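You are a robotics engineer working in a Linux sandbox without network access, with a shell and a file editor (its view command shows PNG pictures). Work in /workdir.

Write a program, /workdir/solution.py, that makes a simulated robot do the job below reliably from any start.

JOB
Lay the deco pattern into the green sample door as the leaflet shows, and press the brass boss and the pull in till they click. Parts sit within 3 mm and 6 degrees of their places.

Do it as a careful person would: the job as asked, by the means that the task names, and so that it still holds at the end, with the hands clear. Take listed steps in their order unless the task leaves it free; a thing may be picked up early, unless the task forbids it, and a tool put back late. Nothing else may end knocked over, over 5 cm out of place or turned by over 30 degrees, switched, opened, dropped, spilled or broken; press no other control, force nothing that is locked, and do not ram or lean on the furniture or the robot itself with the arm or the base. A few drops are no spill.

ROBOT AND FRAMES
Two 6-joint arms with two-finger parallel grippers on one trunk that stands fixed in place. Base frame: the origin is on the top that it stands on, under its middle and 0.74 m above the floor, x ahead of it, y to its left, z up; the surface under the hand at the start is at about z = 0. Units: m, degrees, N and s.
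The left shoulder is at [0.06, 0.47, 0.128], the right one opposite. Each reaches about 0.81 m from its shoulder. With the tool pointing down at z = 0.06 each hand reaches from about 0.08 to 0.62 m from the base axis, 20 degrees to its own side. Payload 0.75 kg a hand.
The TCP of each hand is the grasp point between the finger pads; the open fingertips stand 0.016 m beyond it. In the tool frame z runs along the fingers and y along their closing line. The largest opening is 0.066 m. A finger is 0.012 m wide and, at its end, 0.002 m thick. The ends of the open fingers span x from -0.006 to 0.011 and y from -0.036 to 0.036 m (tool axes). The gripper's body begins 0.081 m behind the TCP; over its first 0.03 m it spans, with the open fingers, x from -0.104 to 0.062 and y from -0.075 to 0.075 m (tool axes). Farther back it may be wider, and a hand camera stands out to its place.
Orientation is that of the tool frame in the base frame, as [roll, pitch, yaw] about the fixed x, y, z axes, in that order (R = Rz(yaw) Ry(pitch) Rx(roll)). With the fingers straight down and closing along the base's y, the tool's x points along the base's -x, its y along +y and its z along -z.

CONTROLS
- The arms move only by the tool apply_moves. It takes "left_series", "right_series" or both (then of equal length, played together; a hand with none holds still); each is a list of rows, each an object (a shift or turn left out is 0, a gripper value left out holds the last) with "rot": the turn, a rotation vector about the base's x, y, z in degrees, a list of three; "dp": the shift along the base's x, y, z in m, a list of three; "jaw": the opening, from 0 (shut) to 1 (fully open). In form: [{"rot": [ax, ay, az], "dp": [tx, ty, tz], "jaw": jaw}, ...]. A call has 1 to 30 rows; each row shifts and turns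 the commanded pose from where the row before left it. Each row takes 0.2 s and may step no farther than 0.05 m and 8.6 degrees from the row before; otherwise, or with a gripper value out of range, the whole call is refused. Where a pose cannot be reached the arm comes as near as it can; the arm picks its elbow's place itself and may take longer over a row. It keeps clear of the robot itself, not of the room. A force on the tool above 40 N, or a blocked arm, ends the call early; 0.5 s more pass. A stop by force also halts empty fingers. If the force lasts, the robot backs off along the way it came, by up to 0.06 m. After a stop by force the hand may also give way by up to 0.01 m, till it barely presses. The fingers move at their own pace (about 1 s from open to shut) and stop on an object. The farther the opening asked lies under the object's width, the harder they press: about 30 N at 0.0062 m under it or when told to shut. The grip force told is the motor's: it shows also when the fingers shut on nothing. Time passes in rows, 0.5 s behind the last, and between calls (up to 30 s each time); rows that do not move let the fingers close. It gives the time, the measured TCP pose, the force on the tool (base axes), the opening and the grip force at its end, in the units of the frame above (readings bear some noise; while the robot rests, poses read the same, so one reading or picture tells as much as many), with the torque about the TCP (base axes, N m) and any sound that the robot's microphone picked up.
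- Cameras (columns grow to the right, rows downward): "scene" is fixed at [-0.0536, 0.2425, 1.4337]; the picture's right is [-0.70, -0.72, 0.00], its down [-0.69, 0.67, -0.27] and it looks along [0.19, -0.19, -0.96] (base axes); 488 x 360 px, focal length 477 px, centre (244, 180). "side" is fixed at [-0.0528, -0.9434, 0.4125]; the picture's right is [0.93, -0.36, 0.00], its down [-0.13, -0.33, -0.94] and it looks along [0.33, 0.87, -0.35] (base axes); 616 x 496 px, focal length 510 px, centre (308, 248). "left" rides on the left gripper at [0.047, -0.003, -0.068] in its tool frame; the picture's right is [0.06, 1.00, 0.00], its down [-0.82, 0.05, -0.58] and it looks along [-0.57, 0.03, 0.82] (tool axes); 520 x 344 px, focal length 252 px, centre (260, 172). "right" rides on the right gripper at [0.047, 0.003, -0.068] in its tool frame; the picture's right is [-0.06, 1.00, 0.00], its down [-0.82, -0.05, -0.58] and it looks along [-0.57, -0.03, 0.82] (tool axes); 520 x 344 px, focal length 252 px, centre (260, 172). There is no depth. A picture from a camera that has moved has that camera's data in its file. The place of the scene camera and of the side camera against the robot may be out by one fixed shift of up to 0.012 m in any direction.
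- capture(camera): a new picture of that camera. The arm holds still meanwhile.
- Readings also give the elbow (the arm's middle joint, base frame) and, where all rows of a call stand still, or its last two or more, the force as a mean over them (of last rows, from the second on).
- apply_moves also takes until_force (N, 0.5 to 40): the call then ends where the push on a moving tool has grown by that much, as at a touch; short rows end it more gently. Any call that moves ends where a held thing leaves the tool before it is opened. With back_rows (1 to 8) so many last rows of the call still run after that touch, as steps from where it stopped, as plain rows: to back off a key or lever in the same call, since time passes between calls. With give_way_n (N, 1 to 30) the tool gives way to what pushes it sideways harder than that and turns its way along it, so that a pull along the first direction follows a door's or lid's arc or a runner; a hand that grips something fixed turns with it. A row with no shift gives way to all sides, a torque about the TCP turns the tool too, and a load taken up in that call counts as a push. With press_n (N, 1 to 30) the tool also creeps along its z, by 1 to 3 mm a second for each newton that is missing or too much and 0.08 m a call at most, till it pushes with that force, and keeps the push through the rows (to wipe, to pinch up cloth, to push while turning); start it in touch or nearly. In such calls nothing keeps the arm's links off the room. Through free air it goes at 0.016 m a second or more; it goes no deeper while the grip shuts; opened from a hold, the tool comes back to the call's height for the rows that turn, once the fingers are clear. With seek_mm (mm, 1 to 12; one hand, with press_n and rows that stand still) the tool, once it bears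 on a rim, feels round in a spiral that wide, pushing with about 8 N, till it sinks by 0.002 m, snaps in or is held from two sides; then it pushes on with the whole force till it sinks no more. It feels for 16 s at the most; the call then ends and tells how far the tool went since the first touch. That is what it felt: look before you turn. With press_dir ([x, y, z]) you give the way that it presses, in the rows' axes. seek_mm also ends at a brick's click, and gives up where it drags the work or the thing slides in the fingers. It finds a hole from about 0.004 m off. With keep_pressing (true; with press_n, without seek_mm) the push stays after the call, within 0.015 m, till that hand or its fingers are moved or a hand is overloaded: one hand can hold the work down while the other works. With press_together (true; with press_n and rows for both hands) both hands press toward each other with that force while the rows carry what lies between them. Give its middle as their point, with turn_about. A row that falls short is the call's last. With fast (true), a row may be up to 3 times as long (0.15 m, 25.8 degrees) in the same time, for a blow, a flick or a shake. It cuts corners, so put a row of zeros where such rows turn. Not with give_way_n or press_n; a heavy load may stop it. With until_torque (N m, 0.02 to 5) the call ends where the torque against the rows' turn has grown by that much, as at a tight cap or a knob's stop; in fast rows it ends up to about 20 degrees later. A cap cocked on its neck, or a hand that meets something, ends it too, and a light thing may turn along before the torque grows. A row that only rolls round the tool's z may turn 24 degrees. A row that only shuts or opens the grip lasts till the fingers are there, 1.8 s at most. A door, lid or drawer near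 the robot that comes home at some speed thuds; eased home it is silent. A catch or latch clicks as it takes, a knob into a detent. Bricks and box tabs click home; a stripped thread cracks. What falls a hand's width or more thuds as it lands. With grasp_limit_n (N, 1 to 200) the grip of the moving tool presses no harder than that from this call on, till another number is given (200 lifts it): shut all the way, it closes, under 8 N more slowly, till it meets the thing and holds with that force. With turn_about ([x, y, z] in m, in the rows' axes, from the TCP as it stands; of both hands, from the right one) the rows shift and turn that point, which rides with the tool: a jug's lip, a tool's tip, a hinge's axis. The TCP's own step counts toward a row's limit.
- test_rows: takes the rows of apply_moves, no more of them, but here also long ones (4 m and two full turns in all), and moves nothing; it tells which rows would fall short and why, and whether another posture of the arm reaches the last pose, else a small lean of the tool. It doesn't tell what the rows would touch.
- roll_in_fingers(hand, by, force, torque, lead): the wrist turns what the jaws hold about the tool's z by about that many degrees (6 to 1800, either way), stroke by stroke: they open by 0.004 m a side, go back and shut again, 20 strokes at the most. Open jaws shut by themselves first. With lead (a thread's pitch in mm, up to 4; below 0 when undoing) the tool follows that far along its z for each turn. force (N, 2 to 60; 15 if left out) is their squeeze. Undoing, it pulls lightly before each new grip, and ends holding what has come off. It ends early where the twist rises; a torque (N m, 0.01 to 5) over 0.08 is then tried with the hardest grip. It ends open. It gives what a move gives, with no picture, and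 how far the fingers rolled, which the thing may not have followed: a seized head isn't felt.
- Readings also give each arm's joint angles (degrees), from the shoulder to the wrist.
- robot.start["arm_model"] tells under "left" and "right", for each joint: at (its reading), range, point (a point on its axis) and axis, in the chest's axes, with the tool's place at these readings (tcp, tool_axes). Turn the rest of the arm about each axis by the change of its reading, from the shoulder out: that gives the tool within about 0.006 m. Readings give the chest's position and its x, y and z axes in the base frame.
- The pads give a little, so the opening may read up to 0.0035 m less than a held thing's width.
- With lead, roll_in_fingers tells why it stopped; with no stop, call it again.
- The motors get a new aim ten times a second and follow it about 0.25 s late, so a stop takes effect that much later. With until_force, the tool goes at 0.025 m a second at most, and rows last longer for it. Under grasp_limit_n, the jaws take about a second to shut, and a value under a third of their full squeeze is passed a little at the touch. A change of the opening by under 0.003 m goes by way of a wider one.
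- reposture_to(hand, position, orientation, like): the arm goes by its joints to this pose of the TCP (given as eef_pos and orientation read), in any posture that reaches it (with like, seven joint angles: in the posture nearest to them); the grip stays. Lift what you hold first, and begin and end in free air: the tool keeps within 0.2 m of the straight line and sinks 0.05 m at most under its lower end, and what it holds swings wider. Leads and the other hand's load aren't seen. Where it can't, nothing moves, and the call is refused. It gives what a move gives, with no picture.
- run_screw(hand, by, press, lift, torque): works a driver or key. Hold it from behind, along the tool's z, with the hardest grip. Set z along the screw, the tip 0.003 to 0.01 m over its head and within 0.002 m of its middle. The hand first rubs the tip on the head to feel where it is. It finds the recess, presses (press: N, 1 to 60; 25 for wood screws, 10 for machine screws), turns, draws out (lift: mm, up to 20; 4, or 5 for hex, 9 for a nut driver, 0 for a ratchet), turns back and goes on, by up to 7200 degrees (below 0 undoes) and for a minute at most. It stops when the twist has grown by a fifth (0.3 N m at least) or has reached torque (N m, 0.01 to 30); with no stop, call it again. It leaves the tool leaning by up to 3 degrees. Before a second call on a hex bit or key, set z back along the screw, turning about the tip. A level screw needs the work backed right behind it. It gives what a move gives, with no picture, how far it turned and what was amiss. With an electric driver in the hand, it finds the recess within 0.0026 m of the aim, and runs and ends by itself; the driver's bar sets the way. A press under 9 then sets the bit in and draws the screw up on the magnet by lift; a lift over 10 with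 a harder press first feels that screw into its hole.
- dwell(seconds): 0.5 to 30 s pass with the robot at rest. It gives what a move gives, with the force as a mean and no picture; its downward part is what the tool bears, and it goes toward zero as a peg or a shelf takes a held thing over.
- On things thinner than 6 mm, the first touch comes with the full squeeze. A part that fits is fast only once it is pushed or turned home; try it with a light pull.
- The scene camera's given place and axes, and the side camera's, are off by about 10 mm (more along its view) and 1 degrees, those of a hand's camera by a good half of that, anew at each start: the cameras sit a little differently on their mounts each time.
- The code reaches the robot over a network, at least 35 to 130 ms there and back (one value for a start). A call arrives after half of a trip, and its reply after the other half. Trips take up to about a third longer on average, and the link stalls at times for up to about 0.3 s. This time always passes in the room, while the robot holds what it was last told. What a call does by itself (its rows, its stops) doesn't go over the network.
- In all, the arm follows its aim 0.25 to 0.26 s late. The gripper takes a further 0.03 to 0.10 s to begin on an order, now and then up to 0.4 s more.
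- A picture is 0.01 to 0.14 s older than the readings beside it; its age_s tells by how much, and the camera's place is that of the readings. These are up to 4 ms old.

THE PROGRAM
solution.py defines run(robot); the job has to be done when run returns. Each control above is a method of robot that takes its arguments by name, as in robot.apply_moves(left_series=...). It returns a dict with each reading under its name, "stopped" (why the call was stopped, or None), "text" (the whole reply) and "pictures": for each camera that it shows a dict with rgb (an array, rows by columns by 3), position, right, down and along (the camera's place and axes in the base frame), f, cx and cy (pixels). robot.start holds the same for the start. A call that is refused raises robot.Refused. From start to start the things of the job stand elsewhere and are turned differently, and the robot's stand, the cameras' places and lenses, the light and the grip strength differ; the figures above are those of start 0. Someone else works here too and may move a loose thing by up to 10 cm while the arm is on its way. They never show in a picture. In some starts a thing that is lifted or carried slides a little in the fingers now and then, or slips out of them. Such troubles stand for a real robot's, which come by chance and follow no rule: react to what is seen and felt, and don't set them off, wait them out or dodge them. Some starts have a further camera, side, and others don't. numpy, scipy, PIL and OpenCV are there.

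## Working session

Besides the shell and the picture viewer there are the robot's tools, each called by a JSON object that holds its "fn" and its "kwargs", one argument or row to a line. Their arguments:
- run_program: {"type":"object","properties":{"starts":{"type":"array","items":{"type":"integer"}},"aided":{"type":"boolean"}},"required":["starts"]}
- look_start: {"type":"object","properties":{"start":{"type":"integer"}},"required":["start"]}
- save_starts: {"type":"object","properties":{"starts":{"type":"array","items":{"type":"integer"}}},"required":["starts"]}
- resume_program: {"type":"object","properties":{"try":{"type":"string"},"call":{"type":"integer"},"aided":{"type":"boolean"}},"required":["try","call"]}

Start 0 reads:
clock: 0.0
left_eef_pos: [0.3522, 0.224, 0.215]
left_orientation: [179.4, -0.7, 179.9]
left_contact_force: [1.1, -1.1, -1.1]
left_moment: [0.0, 0.05, 0.03]
left_grip_width: 0.066
left_grasp_force: 0.1
left_joint angles: [40.1, 5.0, 0.0, 86.4, 0.0, 89.6, 39.9]
left_elbow: [0.1252, 0.4151, 0.4219]
right_eef_pos: [0.3407, -0.0915, 0.2137]
right_orientation: [-179.2, -0.6, -179.7]
right_contact_force: [0.1, -0.6, 1.1]
right_moment: [0.0, -0.01, -0.01]
right_grip_width: 0.066
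right_grasp_force: 0.1
right_joint angles: [53.4, 24.1, 0.0, 59.1, 0.1, 97.8, 53.1]
right_elbow: [0.1651, -0.328, 0.3781]
chest position: [-0.0001, -0.0001, 0.1281]
chest axes: [[1.0, 0.0004, 0.0], [-0.0004, 1.0, 0.0], [0.0, 0.0, 1.0]]
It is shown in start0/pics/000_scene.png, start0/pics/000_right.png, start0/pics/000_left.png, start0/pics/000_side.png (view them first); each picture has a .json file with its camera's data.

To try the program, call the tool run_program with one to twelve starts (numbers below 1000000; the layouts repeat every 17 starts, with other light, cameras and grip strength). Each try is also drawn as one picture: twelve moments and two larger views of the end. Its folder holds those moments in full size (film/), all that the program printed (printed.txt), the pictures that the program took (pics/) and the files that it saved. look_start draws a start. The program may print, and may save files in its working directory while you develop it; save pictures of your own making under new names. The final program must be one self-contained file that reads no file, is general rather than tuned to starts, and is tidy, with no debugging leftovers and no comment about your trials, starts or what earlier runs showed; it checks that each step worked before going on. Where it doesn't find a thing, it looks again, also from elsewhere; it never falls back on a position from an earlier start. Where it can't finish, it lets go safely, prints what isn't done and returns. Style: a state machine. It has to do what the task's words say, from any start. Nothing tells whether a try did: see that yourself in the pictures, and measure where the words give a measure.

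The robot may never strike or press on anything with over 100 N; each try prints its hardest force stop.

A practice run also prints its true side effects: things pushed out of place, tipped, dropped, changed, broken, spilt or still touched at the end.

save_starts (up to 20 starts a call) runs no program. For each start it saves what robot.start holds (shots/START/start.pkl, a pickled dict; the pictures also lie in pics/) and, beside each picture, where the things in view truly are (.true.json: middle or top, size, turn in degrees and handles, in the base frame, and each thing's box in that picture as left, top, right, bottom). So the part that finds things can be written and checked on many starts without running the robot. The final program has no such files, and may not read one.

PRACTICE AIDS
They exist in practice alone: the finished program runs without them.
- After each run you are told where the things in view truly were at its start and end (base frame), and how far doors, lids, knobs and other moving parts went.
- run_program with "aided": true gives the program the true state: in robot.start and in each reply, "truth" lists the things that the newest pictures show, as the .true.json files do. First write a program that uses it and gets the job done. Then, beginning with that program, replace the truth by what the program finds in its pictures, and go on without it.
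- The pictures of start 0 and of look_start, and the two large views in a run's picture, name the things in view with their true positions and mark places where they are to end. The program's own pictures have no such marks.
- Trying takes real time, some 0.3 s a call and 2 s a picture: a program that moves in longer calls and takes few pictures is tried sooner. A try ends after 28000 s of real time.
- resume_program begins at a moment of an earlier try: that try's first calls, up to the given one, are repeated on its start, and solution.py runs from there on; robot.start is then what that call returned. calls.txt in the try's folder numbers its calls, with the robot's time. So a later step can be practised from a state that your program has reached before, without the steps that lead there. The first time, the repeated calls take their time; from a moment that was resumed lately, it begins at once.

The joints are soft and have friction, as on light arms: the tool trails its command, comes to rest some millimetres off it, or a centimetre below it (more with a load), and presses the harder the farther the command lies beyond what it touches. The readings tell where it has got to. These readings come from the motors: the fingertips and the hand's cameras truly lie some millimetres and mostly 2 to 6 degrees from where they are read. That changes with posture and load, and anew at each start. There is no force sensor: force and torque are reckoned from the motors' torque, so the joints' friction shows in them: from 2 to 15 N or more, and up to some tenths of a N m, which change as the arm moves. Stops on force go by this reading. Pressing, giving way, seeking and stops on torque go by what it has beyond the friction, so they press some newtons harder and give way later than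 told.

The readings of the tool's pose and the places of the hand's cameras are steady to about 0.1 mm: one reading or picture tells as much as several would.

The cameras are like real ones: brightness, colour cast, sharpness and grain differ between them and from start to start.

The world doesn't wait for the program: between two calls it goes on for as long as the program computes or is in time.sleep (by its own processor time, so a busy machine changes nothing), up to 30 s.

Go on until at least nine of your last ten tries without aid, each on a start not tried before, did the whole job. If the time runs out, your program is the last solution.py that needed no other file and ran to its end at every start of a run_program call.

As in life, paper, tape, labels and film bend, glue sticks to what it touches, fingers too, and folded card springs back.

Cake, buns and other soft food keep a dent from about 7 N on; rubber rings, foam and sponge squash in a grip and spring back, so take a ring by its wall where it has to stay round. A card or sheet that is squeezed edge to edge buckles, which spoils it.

```bash
cd /workdir; ls -laR . | head -60; cat start0/pics/*.json; nproc; free -g; python3 -V
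```

```text
.:
total 16
drwxr-xr-x  4 agent agent 4096 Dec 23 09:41 .
drwxr-xr-x 22 root  root  4096 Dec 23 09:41 ..
drwxr-xr-x  2 agent agent 4096 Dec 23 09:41 pics
drwxr-xr-x  3 agent agent 4096 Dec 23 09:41 start0

./pics:
total 8
drwxr-xr-x 2 agent agent 4096 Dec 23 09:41 .
drwxr-xr-x 4 agent agent 4096 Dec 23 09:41 ..

./start0:
total 12
drwxr-xr-x 3 agent agent 4096 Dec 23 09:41 .
drwxr-xr-x 4 agent agent 4096 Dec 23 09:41 ..
drwxr-xr-x 2 agent agent 4096 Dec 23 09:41 pics

./start0/pics:
total 1292
drwxr-xr-x 2 agent agent   4096 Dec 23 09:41 .
drwxr-xr-x 3 agent agent   4096 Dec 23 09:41 ..
-rw-r--r-- 1 agent agent    196 Jan  1  1970 000_left.json
-rw-r--r-- 1 agent agent 265594 Jan  1  1970 000_left.png
-rw-r--r-- 1 agent agent    200 Jan  1  1970 000_right.json
-rw-r--r-- 1 agent agent 291947 Jan  1  1970 000_right.png
-rw-r--r-- 1 agent agent    199 Jan  1  1970 000_scene.json
-rw-r--r-- 1 agent agent 276650 Jan  1  1970 000_scene.png
-rw-r--r-- 1 agent agent    200 Jan  1  1970 000_side.json
-rw-r--r-- 1 agent agent 456471 Jan  1  1970 000_side.png
{"position": [0.3046, 0.2212, 0.2837], "right": [-0.0576, 0.9983, 0.0097], "down": [0.8238, 0.042, 0.5654], "along": [0.564, 0.0405, -0.8248], "f": 251.9, "cx": 260.0, "cy": 172.0, "age_s": 0.033}{"position": [0.2941, -0.0871, 0.2821], "right": [0.0554, 0.9984, -0.0146], "down": [0.823, -0.0375, 0.5667], "along": [0.5653, -0.0434, -0.8237], "f": 251.9, "cx": 260.0, "cy": 172.0, "age_s": 0.037}{"position": [-0.0536, 0.2425, 1.4337], "right": [-0.698, -0.7161, 0.0], "down": [-0.6892, 0.6718, -0.2715], "along": [0.1944, -0.1895, -0.9624], "f": 476.8, "cx": 244.0, "cy": 180.0, "age_s": 0.039}{"position": [-0.0528, -0.9434, 0.4125], "right": [0.9345, -0.3559, 0.0], "down": [-0.1261, -0.3311, -0.9351], "along": [0.3328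, 0.8739, -0.3543], "f": 509.6, "cx": 308.0, "cy": 248.0, "age_s": 0.048}2
               total        used        free      shared  buff/cache   available
Mem:               3           0           3           0           0           3
Swap:              0           0           0
Python 3.13.15
```

View /workdir/start0/pics/000_scene.png

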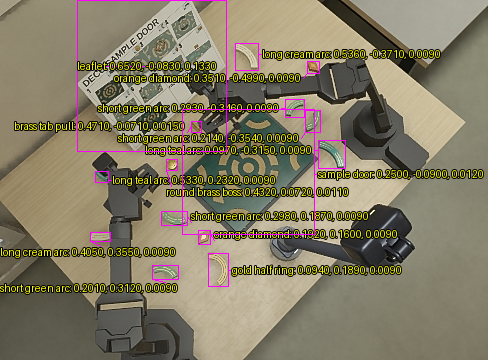

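View /workdir/start0/pics/000_right.png

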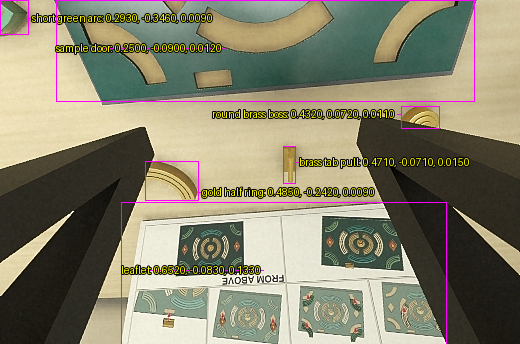

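View /workdir/start0/pics/000_left.png

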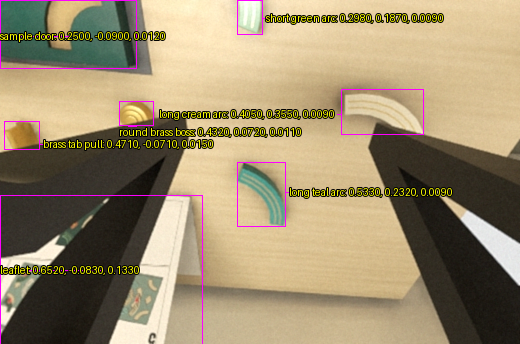

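View /workdir/start0/pics/000_side.png

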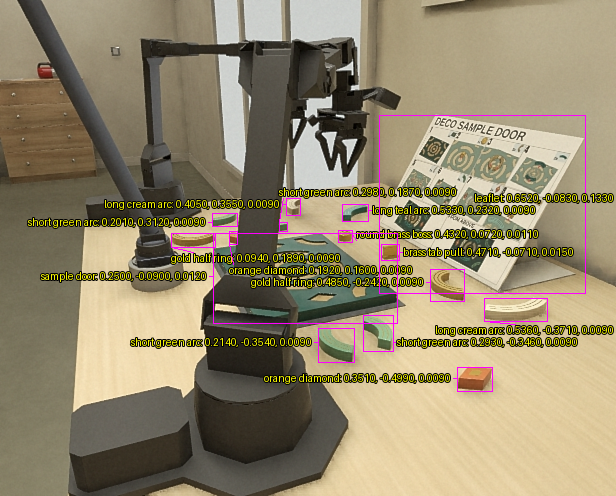

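{"fn": "save_starts", "kwargs": {
  "starts": [0,1,2,3,4,5,6,7,8,9,10,11,12,13,14,15,16]
}}

```text
shots/0: start.pkl, pics/000_scene.true.json, pics/000_right.true.json, pics/000_left.true.json, pics/000_side.true.json
shots/1: start.pkl, pics/000_scene.true.json, pics/000_right.true.json, pics/000_left.true.json, pics/000_side.true.json
shots/2: start.pkl, pics/000_scene.true.json, pics/000_right.true.json, pics/000_left.true.json, pics/000_side.true.json
shots/3: start.pkl, pics/000_scene.true.json, pics/000_right.true.json, pics/000_left.true.json, pics/000_side.true.json
shots/4: start.pkl, pics/000_scene.true.json, pics/000_right.true.json, pics/000_left.true.json, pics/000_side.true.json
shots/5: start.pkl, pics/000_scene.true.json, pics/000_right.true.json, pics/000_left.true.json, pics/000_side.true.json
shots/6: start.pkl, pics/000_scene.true.json, pics/000_right.true.json, pics/000_left.true.json, pics/000_side.true.json
shots/7: start.pkl, pics/000_scene.true.json, pics/000_right.true.json, pics/000_left.true.json, pics/000_side.true.json
shots/8: start.pkl, pics/000_scene.true.json, pics/000_right.true.json, pics/000_left.true.json, pics/000_side.true.json
shots/9: start.pkl, pics/000_scene.true.json, pics/000_right.true.json, pics/000_left.true.json, pics/000_side.true.json
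shots/10: start.pkl, pics/000_scene.true.json, pics/000_right.true.json, pics/000_left.true.json, pics/000_side.true.json
shots/11: start.pkl, pics/000_scene.true.json, pics/000_right.true.json, pics/000_left.true.json, pics/000_side.true.json
shots/12: start.pkl, pics/000_scene.true.json, pics/000_right.true.json, pics/000_left.true.json, pics/000_side.true.json
shots/13: start.pkl, pics/000_scene.true.json, pics/000_right.true.json, pics/000_left.true.json, pics/000_side.true.json
shots/14: start.pkl, pics/000_scene.true.json, pics/000_right.true.json, pics/000_left.true.json, pics/000_side.true.json
shots/15: start.pkl, pics/000_scene.true.json, pics/000_right.true.json, pics/000_left.true.json, pics/000_side.true.json
shots/16: start.pkl, pics/000_scene.true.json, pics/000_right.true.json, pics/000_left.true.json, pics/000_side.true.json
```

```bash
cd /workdir; ls -R shots/0; cat shots/0/pics/000_scene.true.json; echo; python3 -c "
import pickle
d=pickle.load(open('shots/0/start.pkl','rb'))
for k,v in d.items():
    if k=='pictures':
        for c,p in v.items(): print(c,{a:(b.shape if a=='rgb' else b) for a,b in p.items()})
    else: print(k,repr(v))
"; pip list 2>/dev/null
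```

```text
shots/0:
pics
start.pkl

shots/0/pics:
000_left.json
000_left.png
000_left.true.json
000_right.json
000_right.png
000_right.true.json
000_scene.json
000_scene.png
000_scene.true.json
000_side.json
000_side.png
000_side.true.json
{"time_s": 0.0, "things": [{"name": "gold half ring", "centre": [0.094, 0.189, 0.009], "size": [0.103, 0.045, 0.017], "yaw": 156.0, "tilt": 0, "foot_top_z": [0.0, 0.017], "box": [208, 253, 228, 286]}, {"name": "gold half ring", "centre": [0.485, -0.242, 0.009], "size": [0.103, 0.045, 0.017], "yaw": 73.0, "tilt": 0, "foot_top_z": [0.0, 0.017]}, {"name": "long teal arc", "centre": [0.097, -0.315, 0.009], "size": [0.117, 0.037, 0.017], "yaw": 176.0, "tilt": 0, "foot_top_z": [0.0, 0.017], "box": [318, 140, 345, 168]}, {"name": "long teal arc", "centre": [0.533, 0.232, 0.009], "size": [0.117, 0.037, 0.017], "yaw": 34.0, "tilt": 0, "foot_top_z": [0.0, 0.017], "box": [95, 171, 108, 182]}, {"name": "long cream arc", "centre": [0.405, 0.355, 0.009], "size": [0.117, 0.037, 0.017], "yaw": 67.0, "tilt": 0, "foot_top_z": [0.0, 0.017], "box": [90, 232, 110, 241]}, {"name": "long cream arc", "centre": [0.536, -0.371, 0.009], "size": [0.117, 0.037, 0.017], "yaw": 173.0, "tilt": 0, "foot_top_z": [0.0, 0.017], "box": [235, 43, 258, 70]}, {"name": "short green arc", "centre": [0.298, 0.187, 0.009], "size": [0.083, 0.031, 0.017], "yaw": 29.0, "tilt": 0, "foot_top_z": [0.0, 0.017], "box": [161, 211, 187, 225]}, {"name": "short green arc", "centre": [0.201, 0.312, 0.009], "size": [0.083, 0.031, 0.017], "yaw": -152.0, "tilt": 0, "foot_top_z": [0.0, 0.017], "box": [152, 265, 178, 279]}, {"name": "short green arc", "centre": [0.293, -0.346, 0.009], "size": [0.083, 0.031, 0.017], "yaw": -94.0, "tilt": 0, "foot_top_z": [0.0, 0.017], "box": [285, 99, 304, 117]},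 {"name": "short green arc", "centre": [0.214, -0.354, 0.009], "size": [0.083, 0.031, 0.017], "yaw": 103.0, "tilt": 0, "foot_top_z": [0.0, 0.017], "box": [305, 110, 320, 132]}, {"name": "orange diamond", "centre": [0.192, 0.16, 0.009], "size": [0.032, 0.054, 0.017], "yaw": -175.0, "tilt": 0, "foot_top_z": [0.0, 0.017], "box": [198, 230, 210, 244]}, {"name": "orange diamond", "centre": [0.351, -0.499, 0.009], "size": [0.032, 0.054, 0.017], "yaw": -90.0, "tilt": 0, "foot_top_z": [0.0, 0.017], "box": [307, 61, 319, 73]}, {"name": "round brass boss", "centre": [0.432, 0.072, 0.011], "size": [0.033, 0.033, 0.022], "yaw": -72.0, "tilt": 0, "foot_top_z": [0.0, 0.022], "box": [166, 159, 177, 170]}, {"name": "brass tab pull", "centre": [0.471, -0.071, 0.015], "size": [0.034, 0.014, 0.029], "yaw": -1.0, "tilt": 0, "foot_top_z": [0.0, 0.029], "box": [191, 121, 201, 132]}, {"name": "sample door", "centre": [0.25, -0.09, 0.012], "size": [0.34, 0.25, 0.019], "yaw": -90.0, "tilt": 0, "foot_top_z": [0.002, 0.021], "box": [182, 109, 314, 234]}, {"name": "leaflet", "centre": [0.652, -0.083, 0.133], "size": [0.42, 0.193, 0.265], "yaw": -88.0, "tilt": 0, "foot_top_z": [0.0, 0.265], "box": [77, 0, 226, 151]}]}
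stopped None
text 'clock: 0.0\nleft_eef_pos: [0.3522, 0.224, 0.215]\nleft_orientation: [179.4, -0.7, 179.9]\nleft_contact_force: [1.1, -1.1, -1.1]\nleft_moment: [0.0, 0.05, 0.03]\nleft_grip_width: 0.066\nleft_grasp_force: 0.1\nleft_joint angles: [40.1, 5.0, 0.0, 86.4, 0.0, 89.6, 39.9]\nleft_elbow: [0.1252, 0.4151, 0.4219]\nright_eef_pos: [0.3407, -0.0915, 0.2137]\nright_orientation: [-179.2, -0.6, -179.7]\nright_contact_force: [0.1, -0.6, 1.1]\nright_moment: [0.0, -0.01, -0.01]\nright_grip_width: 0.066\nright_grasp_force: 0.1\nright_joint angles: [53.4, 24.1, 0.0, 59.1, 0.1, 97.8, 53.1]\nright_elbow: [0.1651, -0.328, 0.3781]\nchest position: [-0.0001, -0.0001, 0.1281]\nchest axes: [[1.0, 0.0004, 0.0], [-0.0004, 1.0, 0.0], [0.0, 0.0, 1.0]]'
clock 0.0
left_eef_pos [0.3522, 0.224, 0.215]
left_orientation [179.4, -0.7, 179.9]
left_contact_force [1.1, -1.1, -1.1]
left_moment [0.0, 0.05, 0.03]
left_grip_width 0.066
left_grasp_force 0.1
left_joint angles [40.1, 5.0, 0.0, 86.4, 0.0, 89.6, 39.9]
left_elbow [0.1252, 0.4151, 0.4219]
right_eef_pos [0.3407, -0.0915, 0.2137]
right_orientation [-179.2, -0.6, -179.7]
right_contact_force [0.1, -0.6, 1.1]
right_moment [0.0, -0.01, -0.01]
right_grip_width 0.066
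right_grasp_force 0.1
right_joint angles [53.4, 24.1, 0.0, 59.1, 0.1, 97.8, 53.1]
right_elbow [0.1651, -0.328, 0.3781]
chest position [-0.0001, -0.0001, 0.1281]
chest axes [[1.0, 0.0004, 0.0], [-0.0004, 1.0, 0.0], [0.0, 0.0, 1.0]]
scene {'position': array([-0.0536,  0.2425,  1.4337]), 'right': array([-0.698 , -0.7161,  0.    ]), 'down': array([-0.6892,  0.6718, -0.2715]), 'along': array([ 0.1944, -0.1895, -0.9624]), 'f': 476.8, 'cx': 244.0, 'cy': 180.0, 'age_s': 0.039, 'rgb': (360, 488, 3)}
right {'position': array([ 0.2941, -0.0871,  0.2821]), 'right': array([ 0.0554,  0.9984, -0.0146]), 'down': array([ 0.823 , -0.0375,  0.5667]), 'along': array([ 0.5653, -0.0434, -0.8237]), 'f': 251.9, 'cx': 260.0, 'cy': 172.0, 'age_s': 0.037, 'rgb': (344, 520, 3)}
left {'position': array([0.3046, 0.2212, 0.2837]), 'right': array([-0.0576,  0.9983,  0.0097]), 'down': array([0.8238, 0.042 , 0.5654]), 'along': array([ 0.564 ,  0.0405, -0.8248]), 'f': 251.9, 'cx': 260.0, 'cy': 172.0, 'age_s': 0.033, 'rgb': (344, 520, 3)}
side {'position': array([-0.0528, -0.9434,  0.4125]), 'right': array([ 0.9345, -0.3559,  0.    ]), 'down': array([-0.1261, -0.3311, -0.9351]), 'along': array([ 0.3328,  0.8739, -0.3543]), 'f': 509.6, 'cx': 308.0, 'cy': 248.0, 'age_s': 0.048, 'rgb': (496, 616, 3)}
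arm_model {'left': {'at': [40.1, 4.96, 0.0, 86.39, 0.03, 89.56, 39.94], 'range': [[-175.0, 175.0], [-104.0, 70.0], [0.0, 0.0], [2.0, 178.0], [-175.0, 175.0], [-105.0, 126.0], [-175.0, 175.0]], 'point': [[0.06, 0.47, -0.048], [0.06, 0.47, 0.0], [0.06, 0.47, 0.0], [0.1252, 0.4151, 0.2938], [0.2782, 0.2863, 0.2891], [0.3546, 0.2219, 0.2867], [0.3533, 0.2229, 0.182]], 'axis': [[0.0, 0.0, -1.0], [0.6441, 0.765, 0.0], [0.0, 0.0, 0.0], [0.6441, 0.765, 0.0], [-0.7647, 0.6439, 0.0234], [0.6441, 0.765, -0.0005], [0.0124, -0.0097, 0.9999]], 'slides': [False, False, False, False, False, False, False], 'tcp': [0.3522, 0.2239, 0.087], 'tool_axes': [[-0.9999, 0.0019, 0.0116], [0.002, 1.0, 0.0097], [-0.0116, 0.0097, -0.9999]]}, 'right': {'at': [53.43, 24.07, 0.0, 59.1, 0.05, 97.84, 53.13], 'range': [[-175.0, 175.0], [-104.0, 70.0], [0.0, 0.0], [2.0, 178.0], [-175.0, 175.0], [-105.0, 126.0], [-175.0, 175.0]], 'point': [[0.06, -0.47, -0.048], [0.06, -0.47, 0.0], [0.06, -0.47, 0.0], [0.1653, -0.3281, 0.2497], [0.2836, -0.1686, 0.2735], [0.3427, -0.0888, 0.2854], [0.3416, -0.0902, 0.1806]], 'axis': [[0.0, 0.0, 1.0], [-0.8032, 0.5958, 0.0], [0.0, 0.0, 0.0], [-0.8032, 0.5958, 0.0], [0.5915, 0.7974, 0.119], [-0.8032, 0.5957, 0.0009], [-0.0111, -0.0135, -0.9998]], 'slides': [False, False, False, False, False, False, False], 'tcp': [0.3406, -0.0915, 0.0857], 'tool_axes': [[-0.9999, -0.0045, 0.0104], [-0.0046, 0.9999, -0.0135], [-0.0103, -0.0135, -0.9999]]}}
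```

```bash
cd /workdir; mkdir -p v; python3 -c "
import pickle,cv2,numpy as np,json
for s in range(17):
    d=pickle.load(open(f'shots/{s}/start.pkl','rb'))
    print(s,list(d['pictures']), d['pictures']['scene']['position'], d['pictures']['scene']['along'],d['pictures']['scene']['f'],d['pictures']['scene']['rgb'].shape, d['left_eef_pos'], d['right_eef_pos'],d['chest position'], d['pictures']['left']['rgb'].shape,d['pictures']['left']['f'])
d=pickle.load(open(f'shots/0/start.pkl','rb'))
for c in d['pictures']:
    im=d['pictures'][c]['rgb'][...,::-1]
    cv2.imwrite(f'v/{c}.png',cv2.resize(im,None,fx=3,fy=3,interpolation=cv2.INTER_CUBIC))
"; python3 -c "import cv2,scipy,numpy;print(cv2.__version__,scipy.__version__,numpy.__version__)"; which gcc g++ cc; python3 -c "import matplotlib"; python3 -c "import torch";python3 -c "import sklearn"; python3 -c "import numba"
```

```text
0 ['scene', 'right', 'left', 'side'] [-0.0536  0.2425  1.4337] [ 0.1944 -0.1895 -0.9624] 476.8 (360, 488, 3) [0.3522, 0.224, 0.215] [0.3407, -0.0915, 0.2137] [-0.0001, -0.0001, 0.1281] (344, 520, 3) 251.9
1 ['scene', 'right', 'left', 'side'] [-0.0334 -0.3287  1.1383] [ 0.2391  0.3223 -0.9159] 410.5 (360, 488, 3) [0.3009, 0.3468, 0.3104] [0.397, -0.6038, 0.2012] [-0.0001, 0.0001, 0.128] (344, 520, 3) 251.9
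2 ['scene', 'right', 'left', 'side'] [-0.2313  0.1994  1.4308] [ 0.3264 -0.1317 -0.936 ] 494.5 (360, 488, 3) [0.3124, 0.2783, 0.2594] [0.3498, -0.0472, 0.2137] [-0.0001, -0.0001, 0.128] (344, 520, 3) 251.9
3 ['scene', 'right', 'left', 'side'] [-0.0863  0.1192  1.1005] [ 0.3764 -0.0264 -0.9261] 423.5 (360, 488, 3) [0.3252, 0.263, 0.261] [0.2842, -0.0489, 0.2134] [-0.0001, -0.0, 0.1279] (344, 520, 3) 251.9
4 ['scene', 'right', 'left', 'side'] [ 0.0661 -0.0634  1.1453] [ 0.2371  0.0858 -0.9677] 356.4 (360, 488, 3) [0.2918, 0.3509, 0.2681] [0.3954, -0.4697, 0.203] [0.0001, -0.0001, 0.1279] (344, 520, 3) 251.9
5 ['scene', 'right', 'left', 'side'] [ 0.0045 -0.0192  1.1973] [ 0.2271  0.0026 -0.9739] 369.1 (360, 488, 3) [0.3498, 0.3548, 0.3021] [0.3486, -0.0543, 0.2133] [0.0001, 0.0001, 0.1279] (344, 520, 3) 251.9
6 ['scene', 'right', 'left', 'side'] [0.0714 0.1611 1.1226] [ 0.1452 -0.1473 -0.9784] 333.7 (360, 488, 3) [0.3598, 0.2119, 0.2149] [0.3426, -0.0844, 0.2135] [0.0002, -0.0002, 0.128] (344, 520, 3) 251.9
7 ['scene', 'right', 'left', 'side'] [-0.0184 -0.3107  1.4643] [ 0.2492  0.1811 -0.9514] 446.7 (360, 488, 3) [0.3737, 0.1856, 0.2152] [0.3467, -0.0652, 0.2137] [-0.0, 0.0, 0.1282] (344, 520, 3) 251.9
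8 ['scene', 'right', 'left', 'side'] [-0.1238 -0.1936  1.4728] [ 0.3183  0.1237 -0.9399] 475.5 (360, 488, 3) [0.307, 0.2835, 0.341] [0.2888, -0.0031, 0.2153] [0.0002, -0.0001, 0.1281] (344, 520, 3) 251.9
9 ['scene', 'right', 'left', 'side'] [ 0.1074 -0.206   1.176 ] [ 0.189   0.1256 -0.9739] 385.3 (360, 488, 3) [0.3656, 0.2011, 0.215] [0.3255, -0.1347, 0.2145] [0.0001, 0.0, 0.1281] (344, 520, 3) 251.9
10 ['scene', 'right', 'left', 'side'] [ 0.0808 -0.0699  1.1691] [ 0.1525  0.0719 -0.9857] 362.0 (360, 488, 3) [0.3376, 0.3657, 0.2871] [0.3956, -0.4697, 0.2035] [0.0001, 0.0, 0.128] (344, 520, 3) 251.9
11 ['scene', 'right', 'left', 'side'] [-0.0243 -0.0895  1.1536] [ 0.1772  0.061  -0.9823] 324.4 (360, 488, 3) [0.3291, 0.4289, 0.346] [0.3956, -0.4698, 0.2034] [0.0001, -0.0, 0.1279] (344, 520, 3) 251.9
12 ['scene', 'right', 'left', 'side'] [ 0.1031 -0.3119  1.0232] [ 0.147   0.2921 -0.945 ] 307.2 (360, 488, 3) [0.3036, 0.2882, 0.3461] [0.3513, -0.0323, 0.2131] [0.0002, -0.0, 0.1279] (344, 520, 3) 251.9
13 ['scene', 'right', 'left', 'side'] [ 0.1316 -0.3016  1.0777] [ 0.1392  0.2753 -0.9512] 328.2 (360, 488, 3) [0.3111, 0.3316, 0.2982] [0.2888, -0.0086, 0.2132] [-0.0001, -0.0001, 0.1281] (344, 520, 3) 251.9
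14 ['scene', 'right', 'left', 'side'] [-0.0348 -0.3193  1.4712] [ 0.2338  0.2189 -0.9473] 417.1 (360, 488, 3) [0.2978, 0.1902, 0.2822] [0.3491, -0.054, 0.2136] [-0.0001, 0.0001, 0.1281] (344, 520, 3) 251.9
15 ['scene', 'right', 'left', 'side'] [-0.0713 -0.174   1.1535] [ 0.3541  0.0472 -0.934 ] 376.9 (360, 488, 3) [0.2743, 0.2239, 0.3144] [0.3656, -0.6649, 0.2043] [0.0, 0.0001, 0.128] (344, 520, 3) 251.9
16 ['scene', 'right', 'left', 'side'] [-0.1281 -0.0974  1.163 ] [ 0.4227 -0.0017 -0.9063] 412.9 (360, 488, 3) [0.4419, 0.4052, 0.2377] [0.3885, -0.6236, 0.205] [-0.0, -0.0, 0.128] (344, 520, 3) 251.9
4.12.0 1.16.1 2.3.5which: no gcc in (/usr/local/sbin:/usr/local/bin:/usr/sbin:/usr/bin:/sbin:/bin)
which: no g++ in (/usr/local/sbin:/usr/local/bin:/usr/sbin:/usr/bin:/sbin:/bin)
which: no cc in (/usr/local/sbin:/usr/local/bin:/usr/sbin:/usr/bin:/sbin:/bin)
Traceback (most recent call last):
  File "<string>", line 1, in <module>
    import matplotlib
ModuleNotFoundError: No module named 'matplotlib'
Traceback (most recent call last):
  File "<string>", line 1, in <module>
    import torch
ModuleNotFoundError: No module named 'torch'
Traceback (most recent call last):
  File "<string>", line 1, in <module>
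    import sklearn
ModuleNotFoundError: No module named 'sklearn'
Traceback (most recent call last):
  File "<string>", line 1, in <module>
    import numba
ModuleNotFoundError: No module named 'numba'
```

View /workdir/v/scene.png

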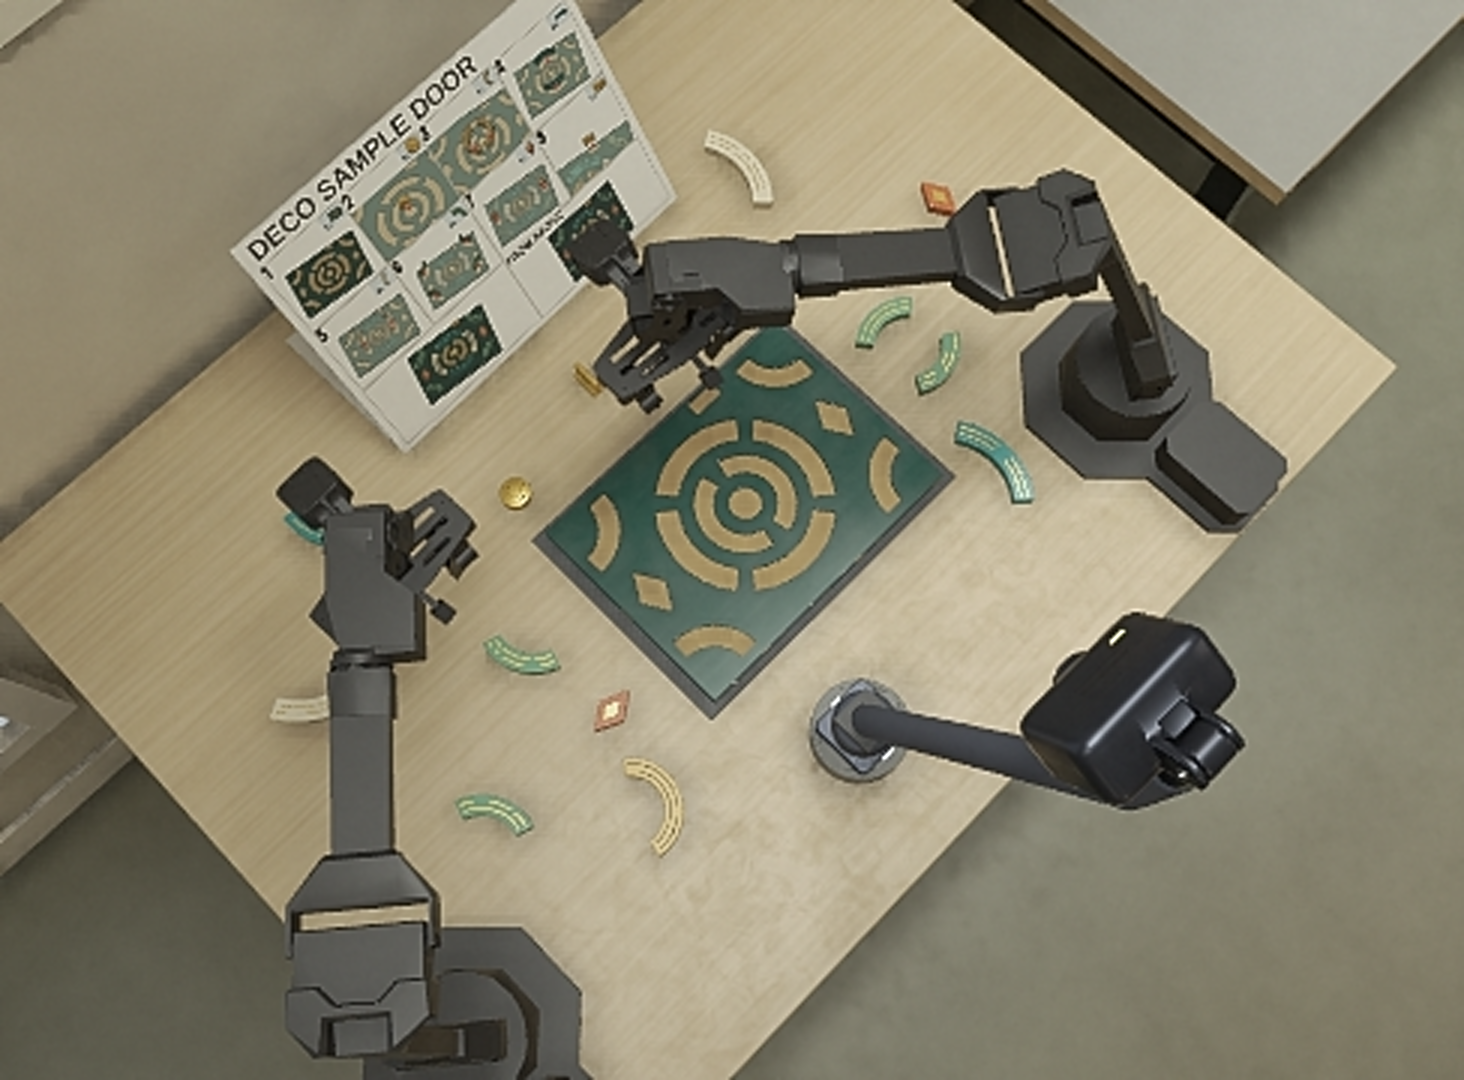

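View /workdir/v/right.png

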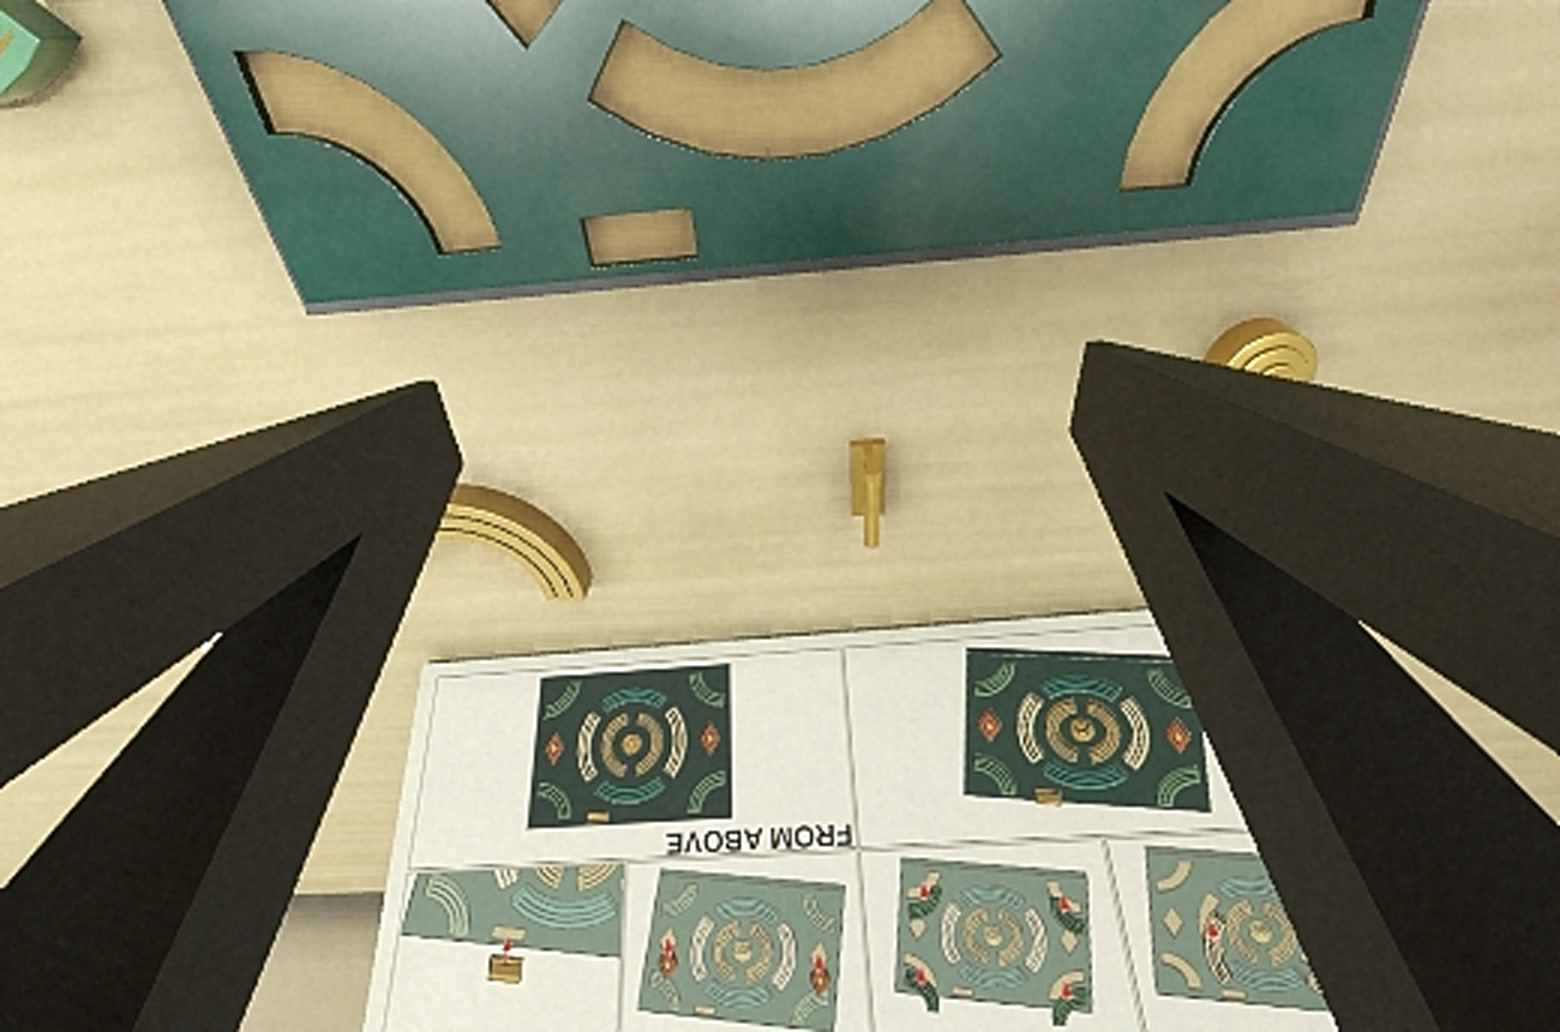

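View /workdir/v/side.png

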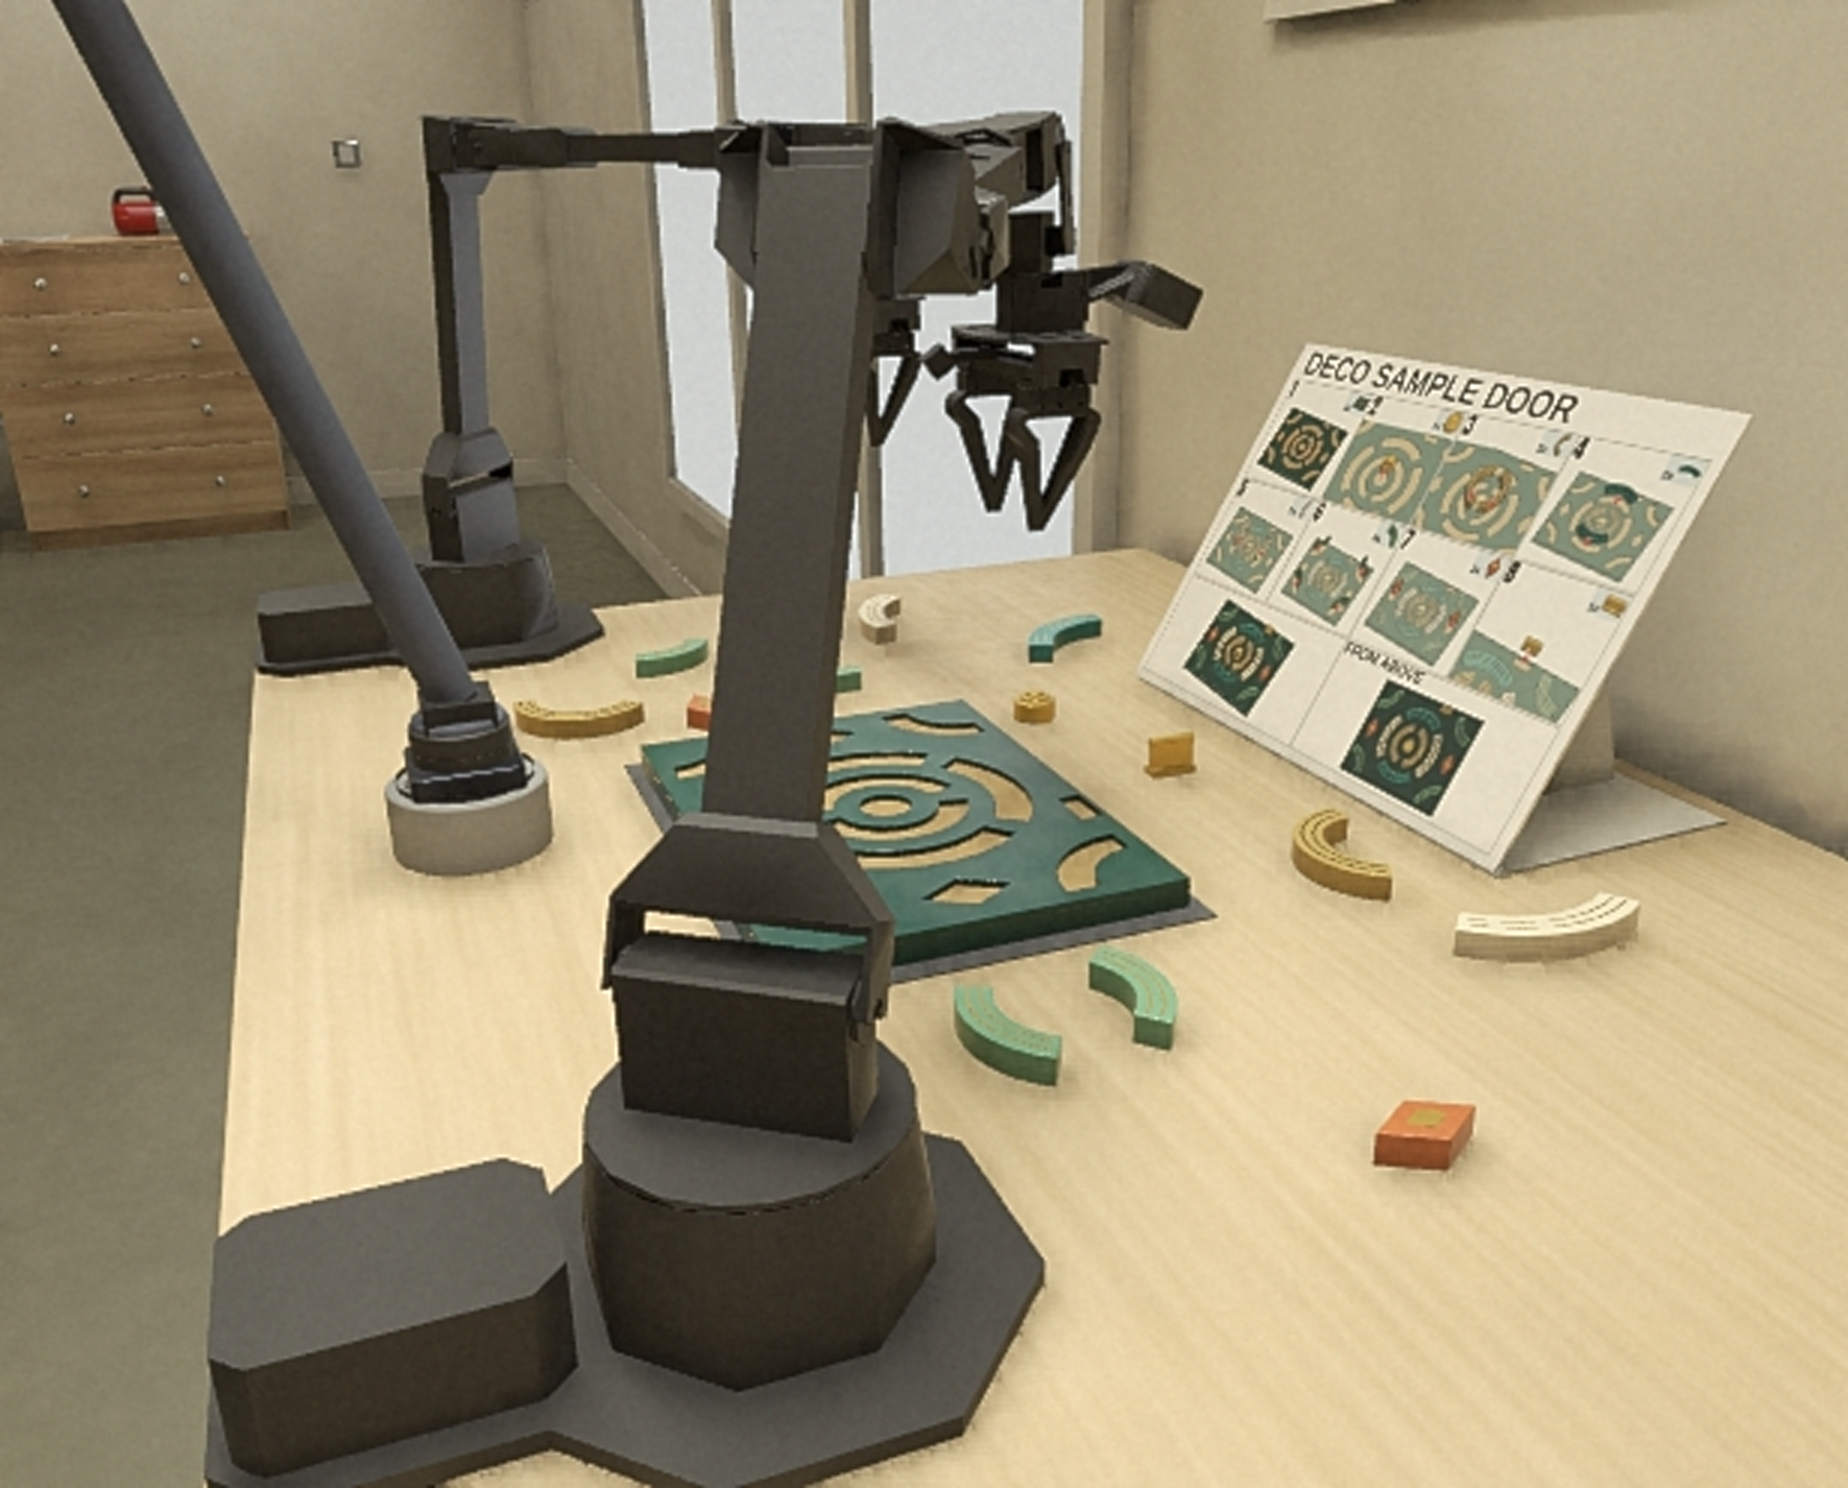

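```bash
cd /workdir; python3 -c "
import pickle,cv2,numpy as np,json
ims=[];ims2=[]
for s in range(17):
    d=pickle.load(open(f'shots/{s}/start.pkl','rb'))
    im=d['pictures']['scene']['rgb'][...,::-1].copy()
    cv2.putText(im,str(s),(5,20),0,0.7,(0,0,255),2)
    ims.append(im)
    im=d['pictures']['side']['rgb'][...,::-1].copy()
    cv2.putText(im,str(s),(5,20),0,0.7,(0,0,255),2)
    ims2.append(im)
ims.append(ims[0]*0);ims2.append(ims2[0]*0)
for k in range(2):
    cv2.imwrite(f'v/sc{k}.png',np.vstack([np.hstack(ims[9*k+3*i:9*k+3*i+3]) for i in range(3)]))
    cv2.imwrite(f'v/sd{k}.png',np.vstack([np.hstack(ims2[9*k+3*i:9*k+3*i+3]) for i in range(3)]))
for s in range(17):
    t=json.load(open(f'shots/{s}/pics/000_scene.true.json'))['things']
    print(s,len(t),[ (x['name'],x['centre'],x['yaw'],x['size']) for x in t if x['name'] in('sample door','leaflet')])
"
```

```text
0 16 [('sample door', [0.25, -0.09, 0.012], -90.0, [0.34, 0.25, 0.019]), ('leaflet', [0.652, -0.083, 0.133], -88.0, [0.42, 0.193, 0.265])]
1 15 []
2 15 [('sample door', [0.25, -0.04, 0.012], -90.0, [0.34, 0.25, 0.019]), ('leaflet', [0.646, -0.096, 0.133], -87.0, [0.42, 0.193, 0.265])]
3 16 [('sample door', [0.3, 0.01, 0.012], -90.0, [0.34, 0.25, 0.019]), ('leaflet', [0.687, 0.063, 0.133], -91.0, [0.42, 0.193, 0.265])]
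4 15 [('sample door', [0.3, 0.01, 0.012], -90.0, [0.34, 0.25, 0.019])]
5 16 [('sample door', [0.3, 0.01, 0.012], -90.0, [0.34, 0.25, 0.019]), ('leaflet', [0.702, -0.022, 0.133], -87.0, [0.42, 0.193, 0.265])]
6 16 [('sample door', [0.3, -0.09, 0.012], -90.0, [0.34, 0.25, 0.019]), ('leaflet', [0.685, -0.102, 0.133], -92.0, [0.42, 0.193, 0.265])]
7 16 [('sample door', [0.3, -0.09, 0.012], -90.0, [0.34, 0.25, 0.019]), ('leaflet', [0.683, -0.05, 0.133], -91.0, [0.42, 0.193, 0.265])]
8 16 [('sample door', [0.3, 0.01, 0.012], -90.0, [0.34, 0.25, 0.019]), ('leaflet', [0.701, -0.061, 0.133], -93.0, [0.42, 0.193, 0.265])]
9 16 [('sample door', [0.3, -0.09, 0.012], -90.0, [0.34, 0.25, 0.019]), ('leaflet', [0.685, -0.105, 0.133], -87.0, [0.42, 0.193, 0.265])]
10 15 [('sample door', [0.3, 0.06, 0.012], -90.0, [0.34, 0.25, 0.019])]
11 14 []
12 16 [('sample door', [0.3, 0.01, 0.012], -90.0, [0.34, 0.25, 0.019]), ('leaflet', [0.682, -0.033, 0.133], -92.0, [0.42, 0.193, 0.265])]
13 16 [('sample door', [0.3, 0.01, 0.012], -90.0, [0.34, 0.25, 0.019]), ('leaflet', [0.698, -0.04, 0.133], -95.0, [0.42, 0.193, 0.265])]
14 16 [('sample door', [0.3, -0.09, 0.012], -90.0, [0.34, 0.25, 0.019]), ('leaflet', [0.697, -0.146, 0.133], -90.0, [0.42, 0.193, 0.265])]
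15 16 []
16 14 []
```

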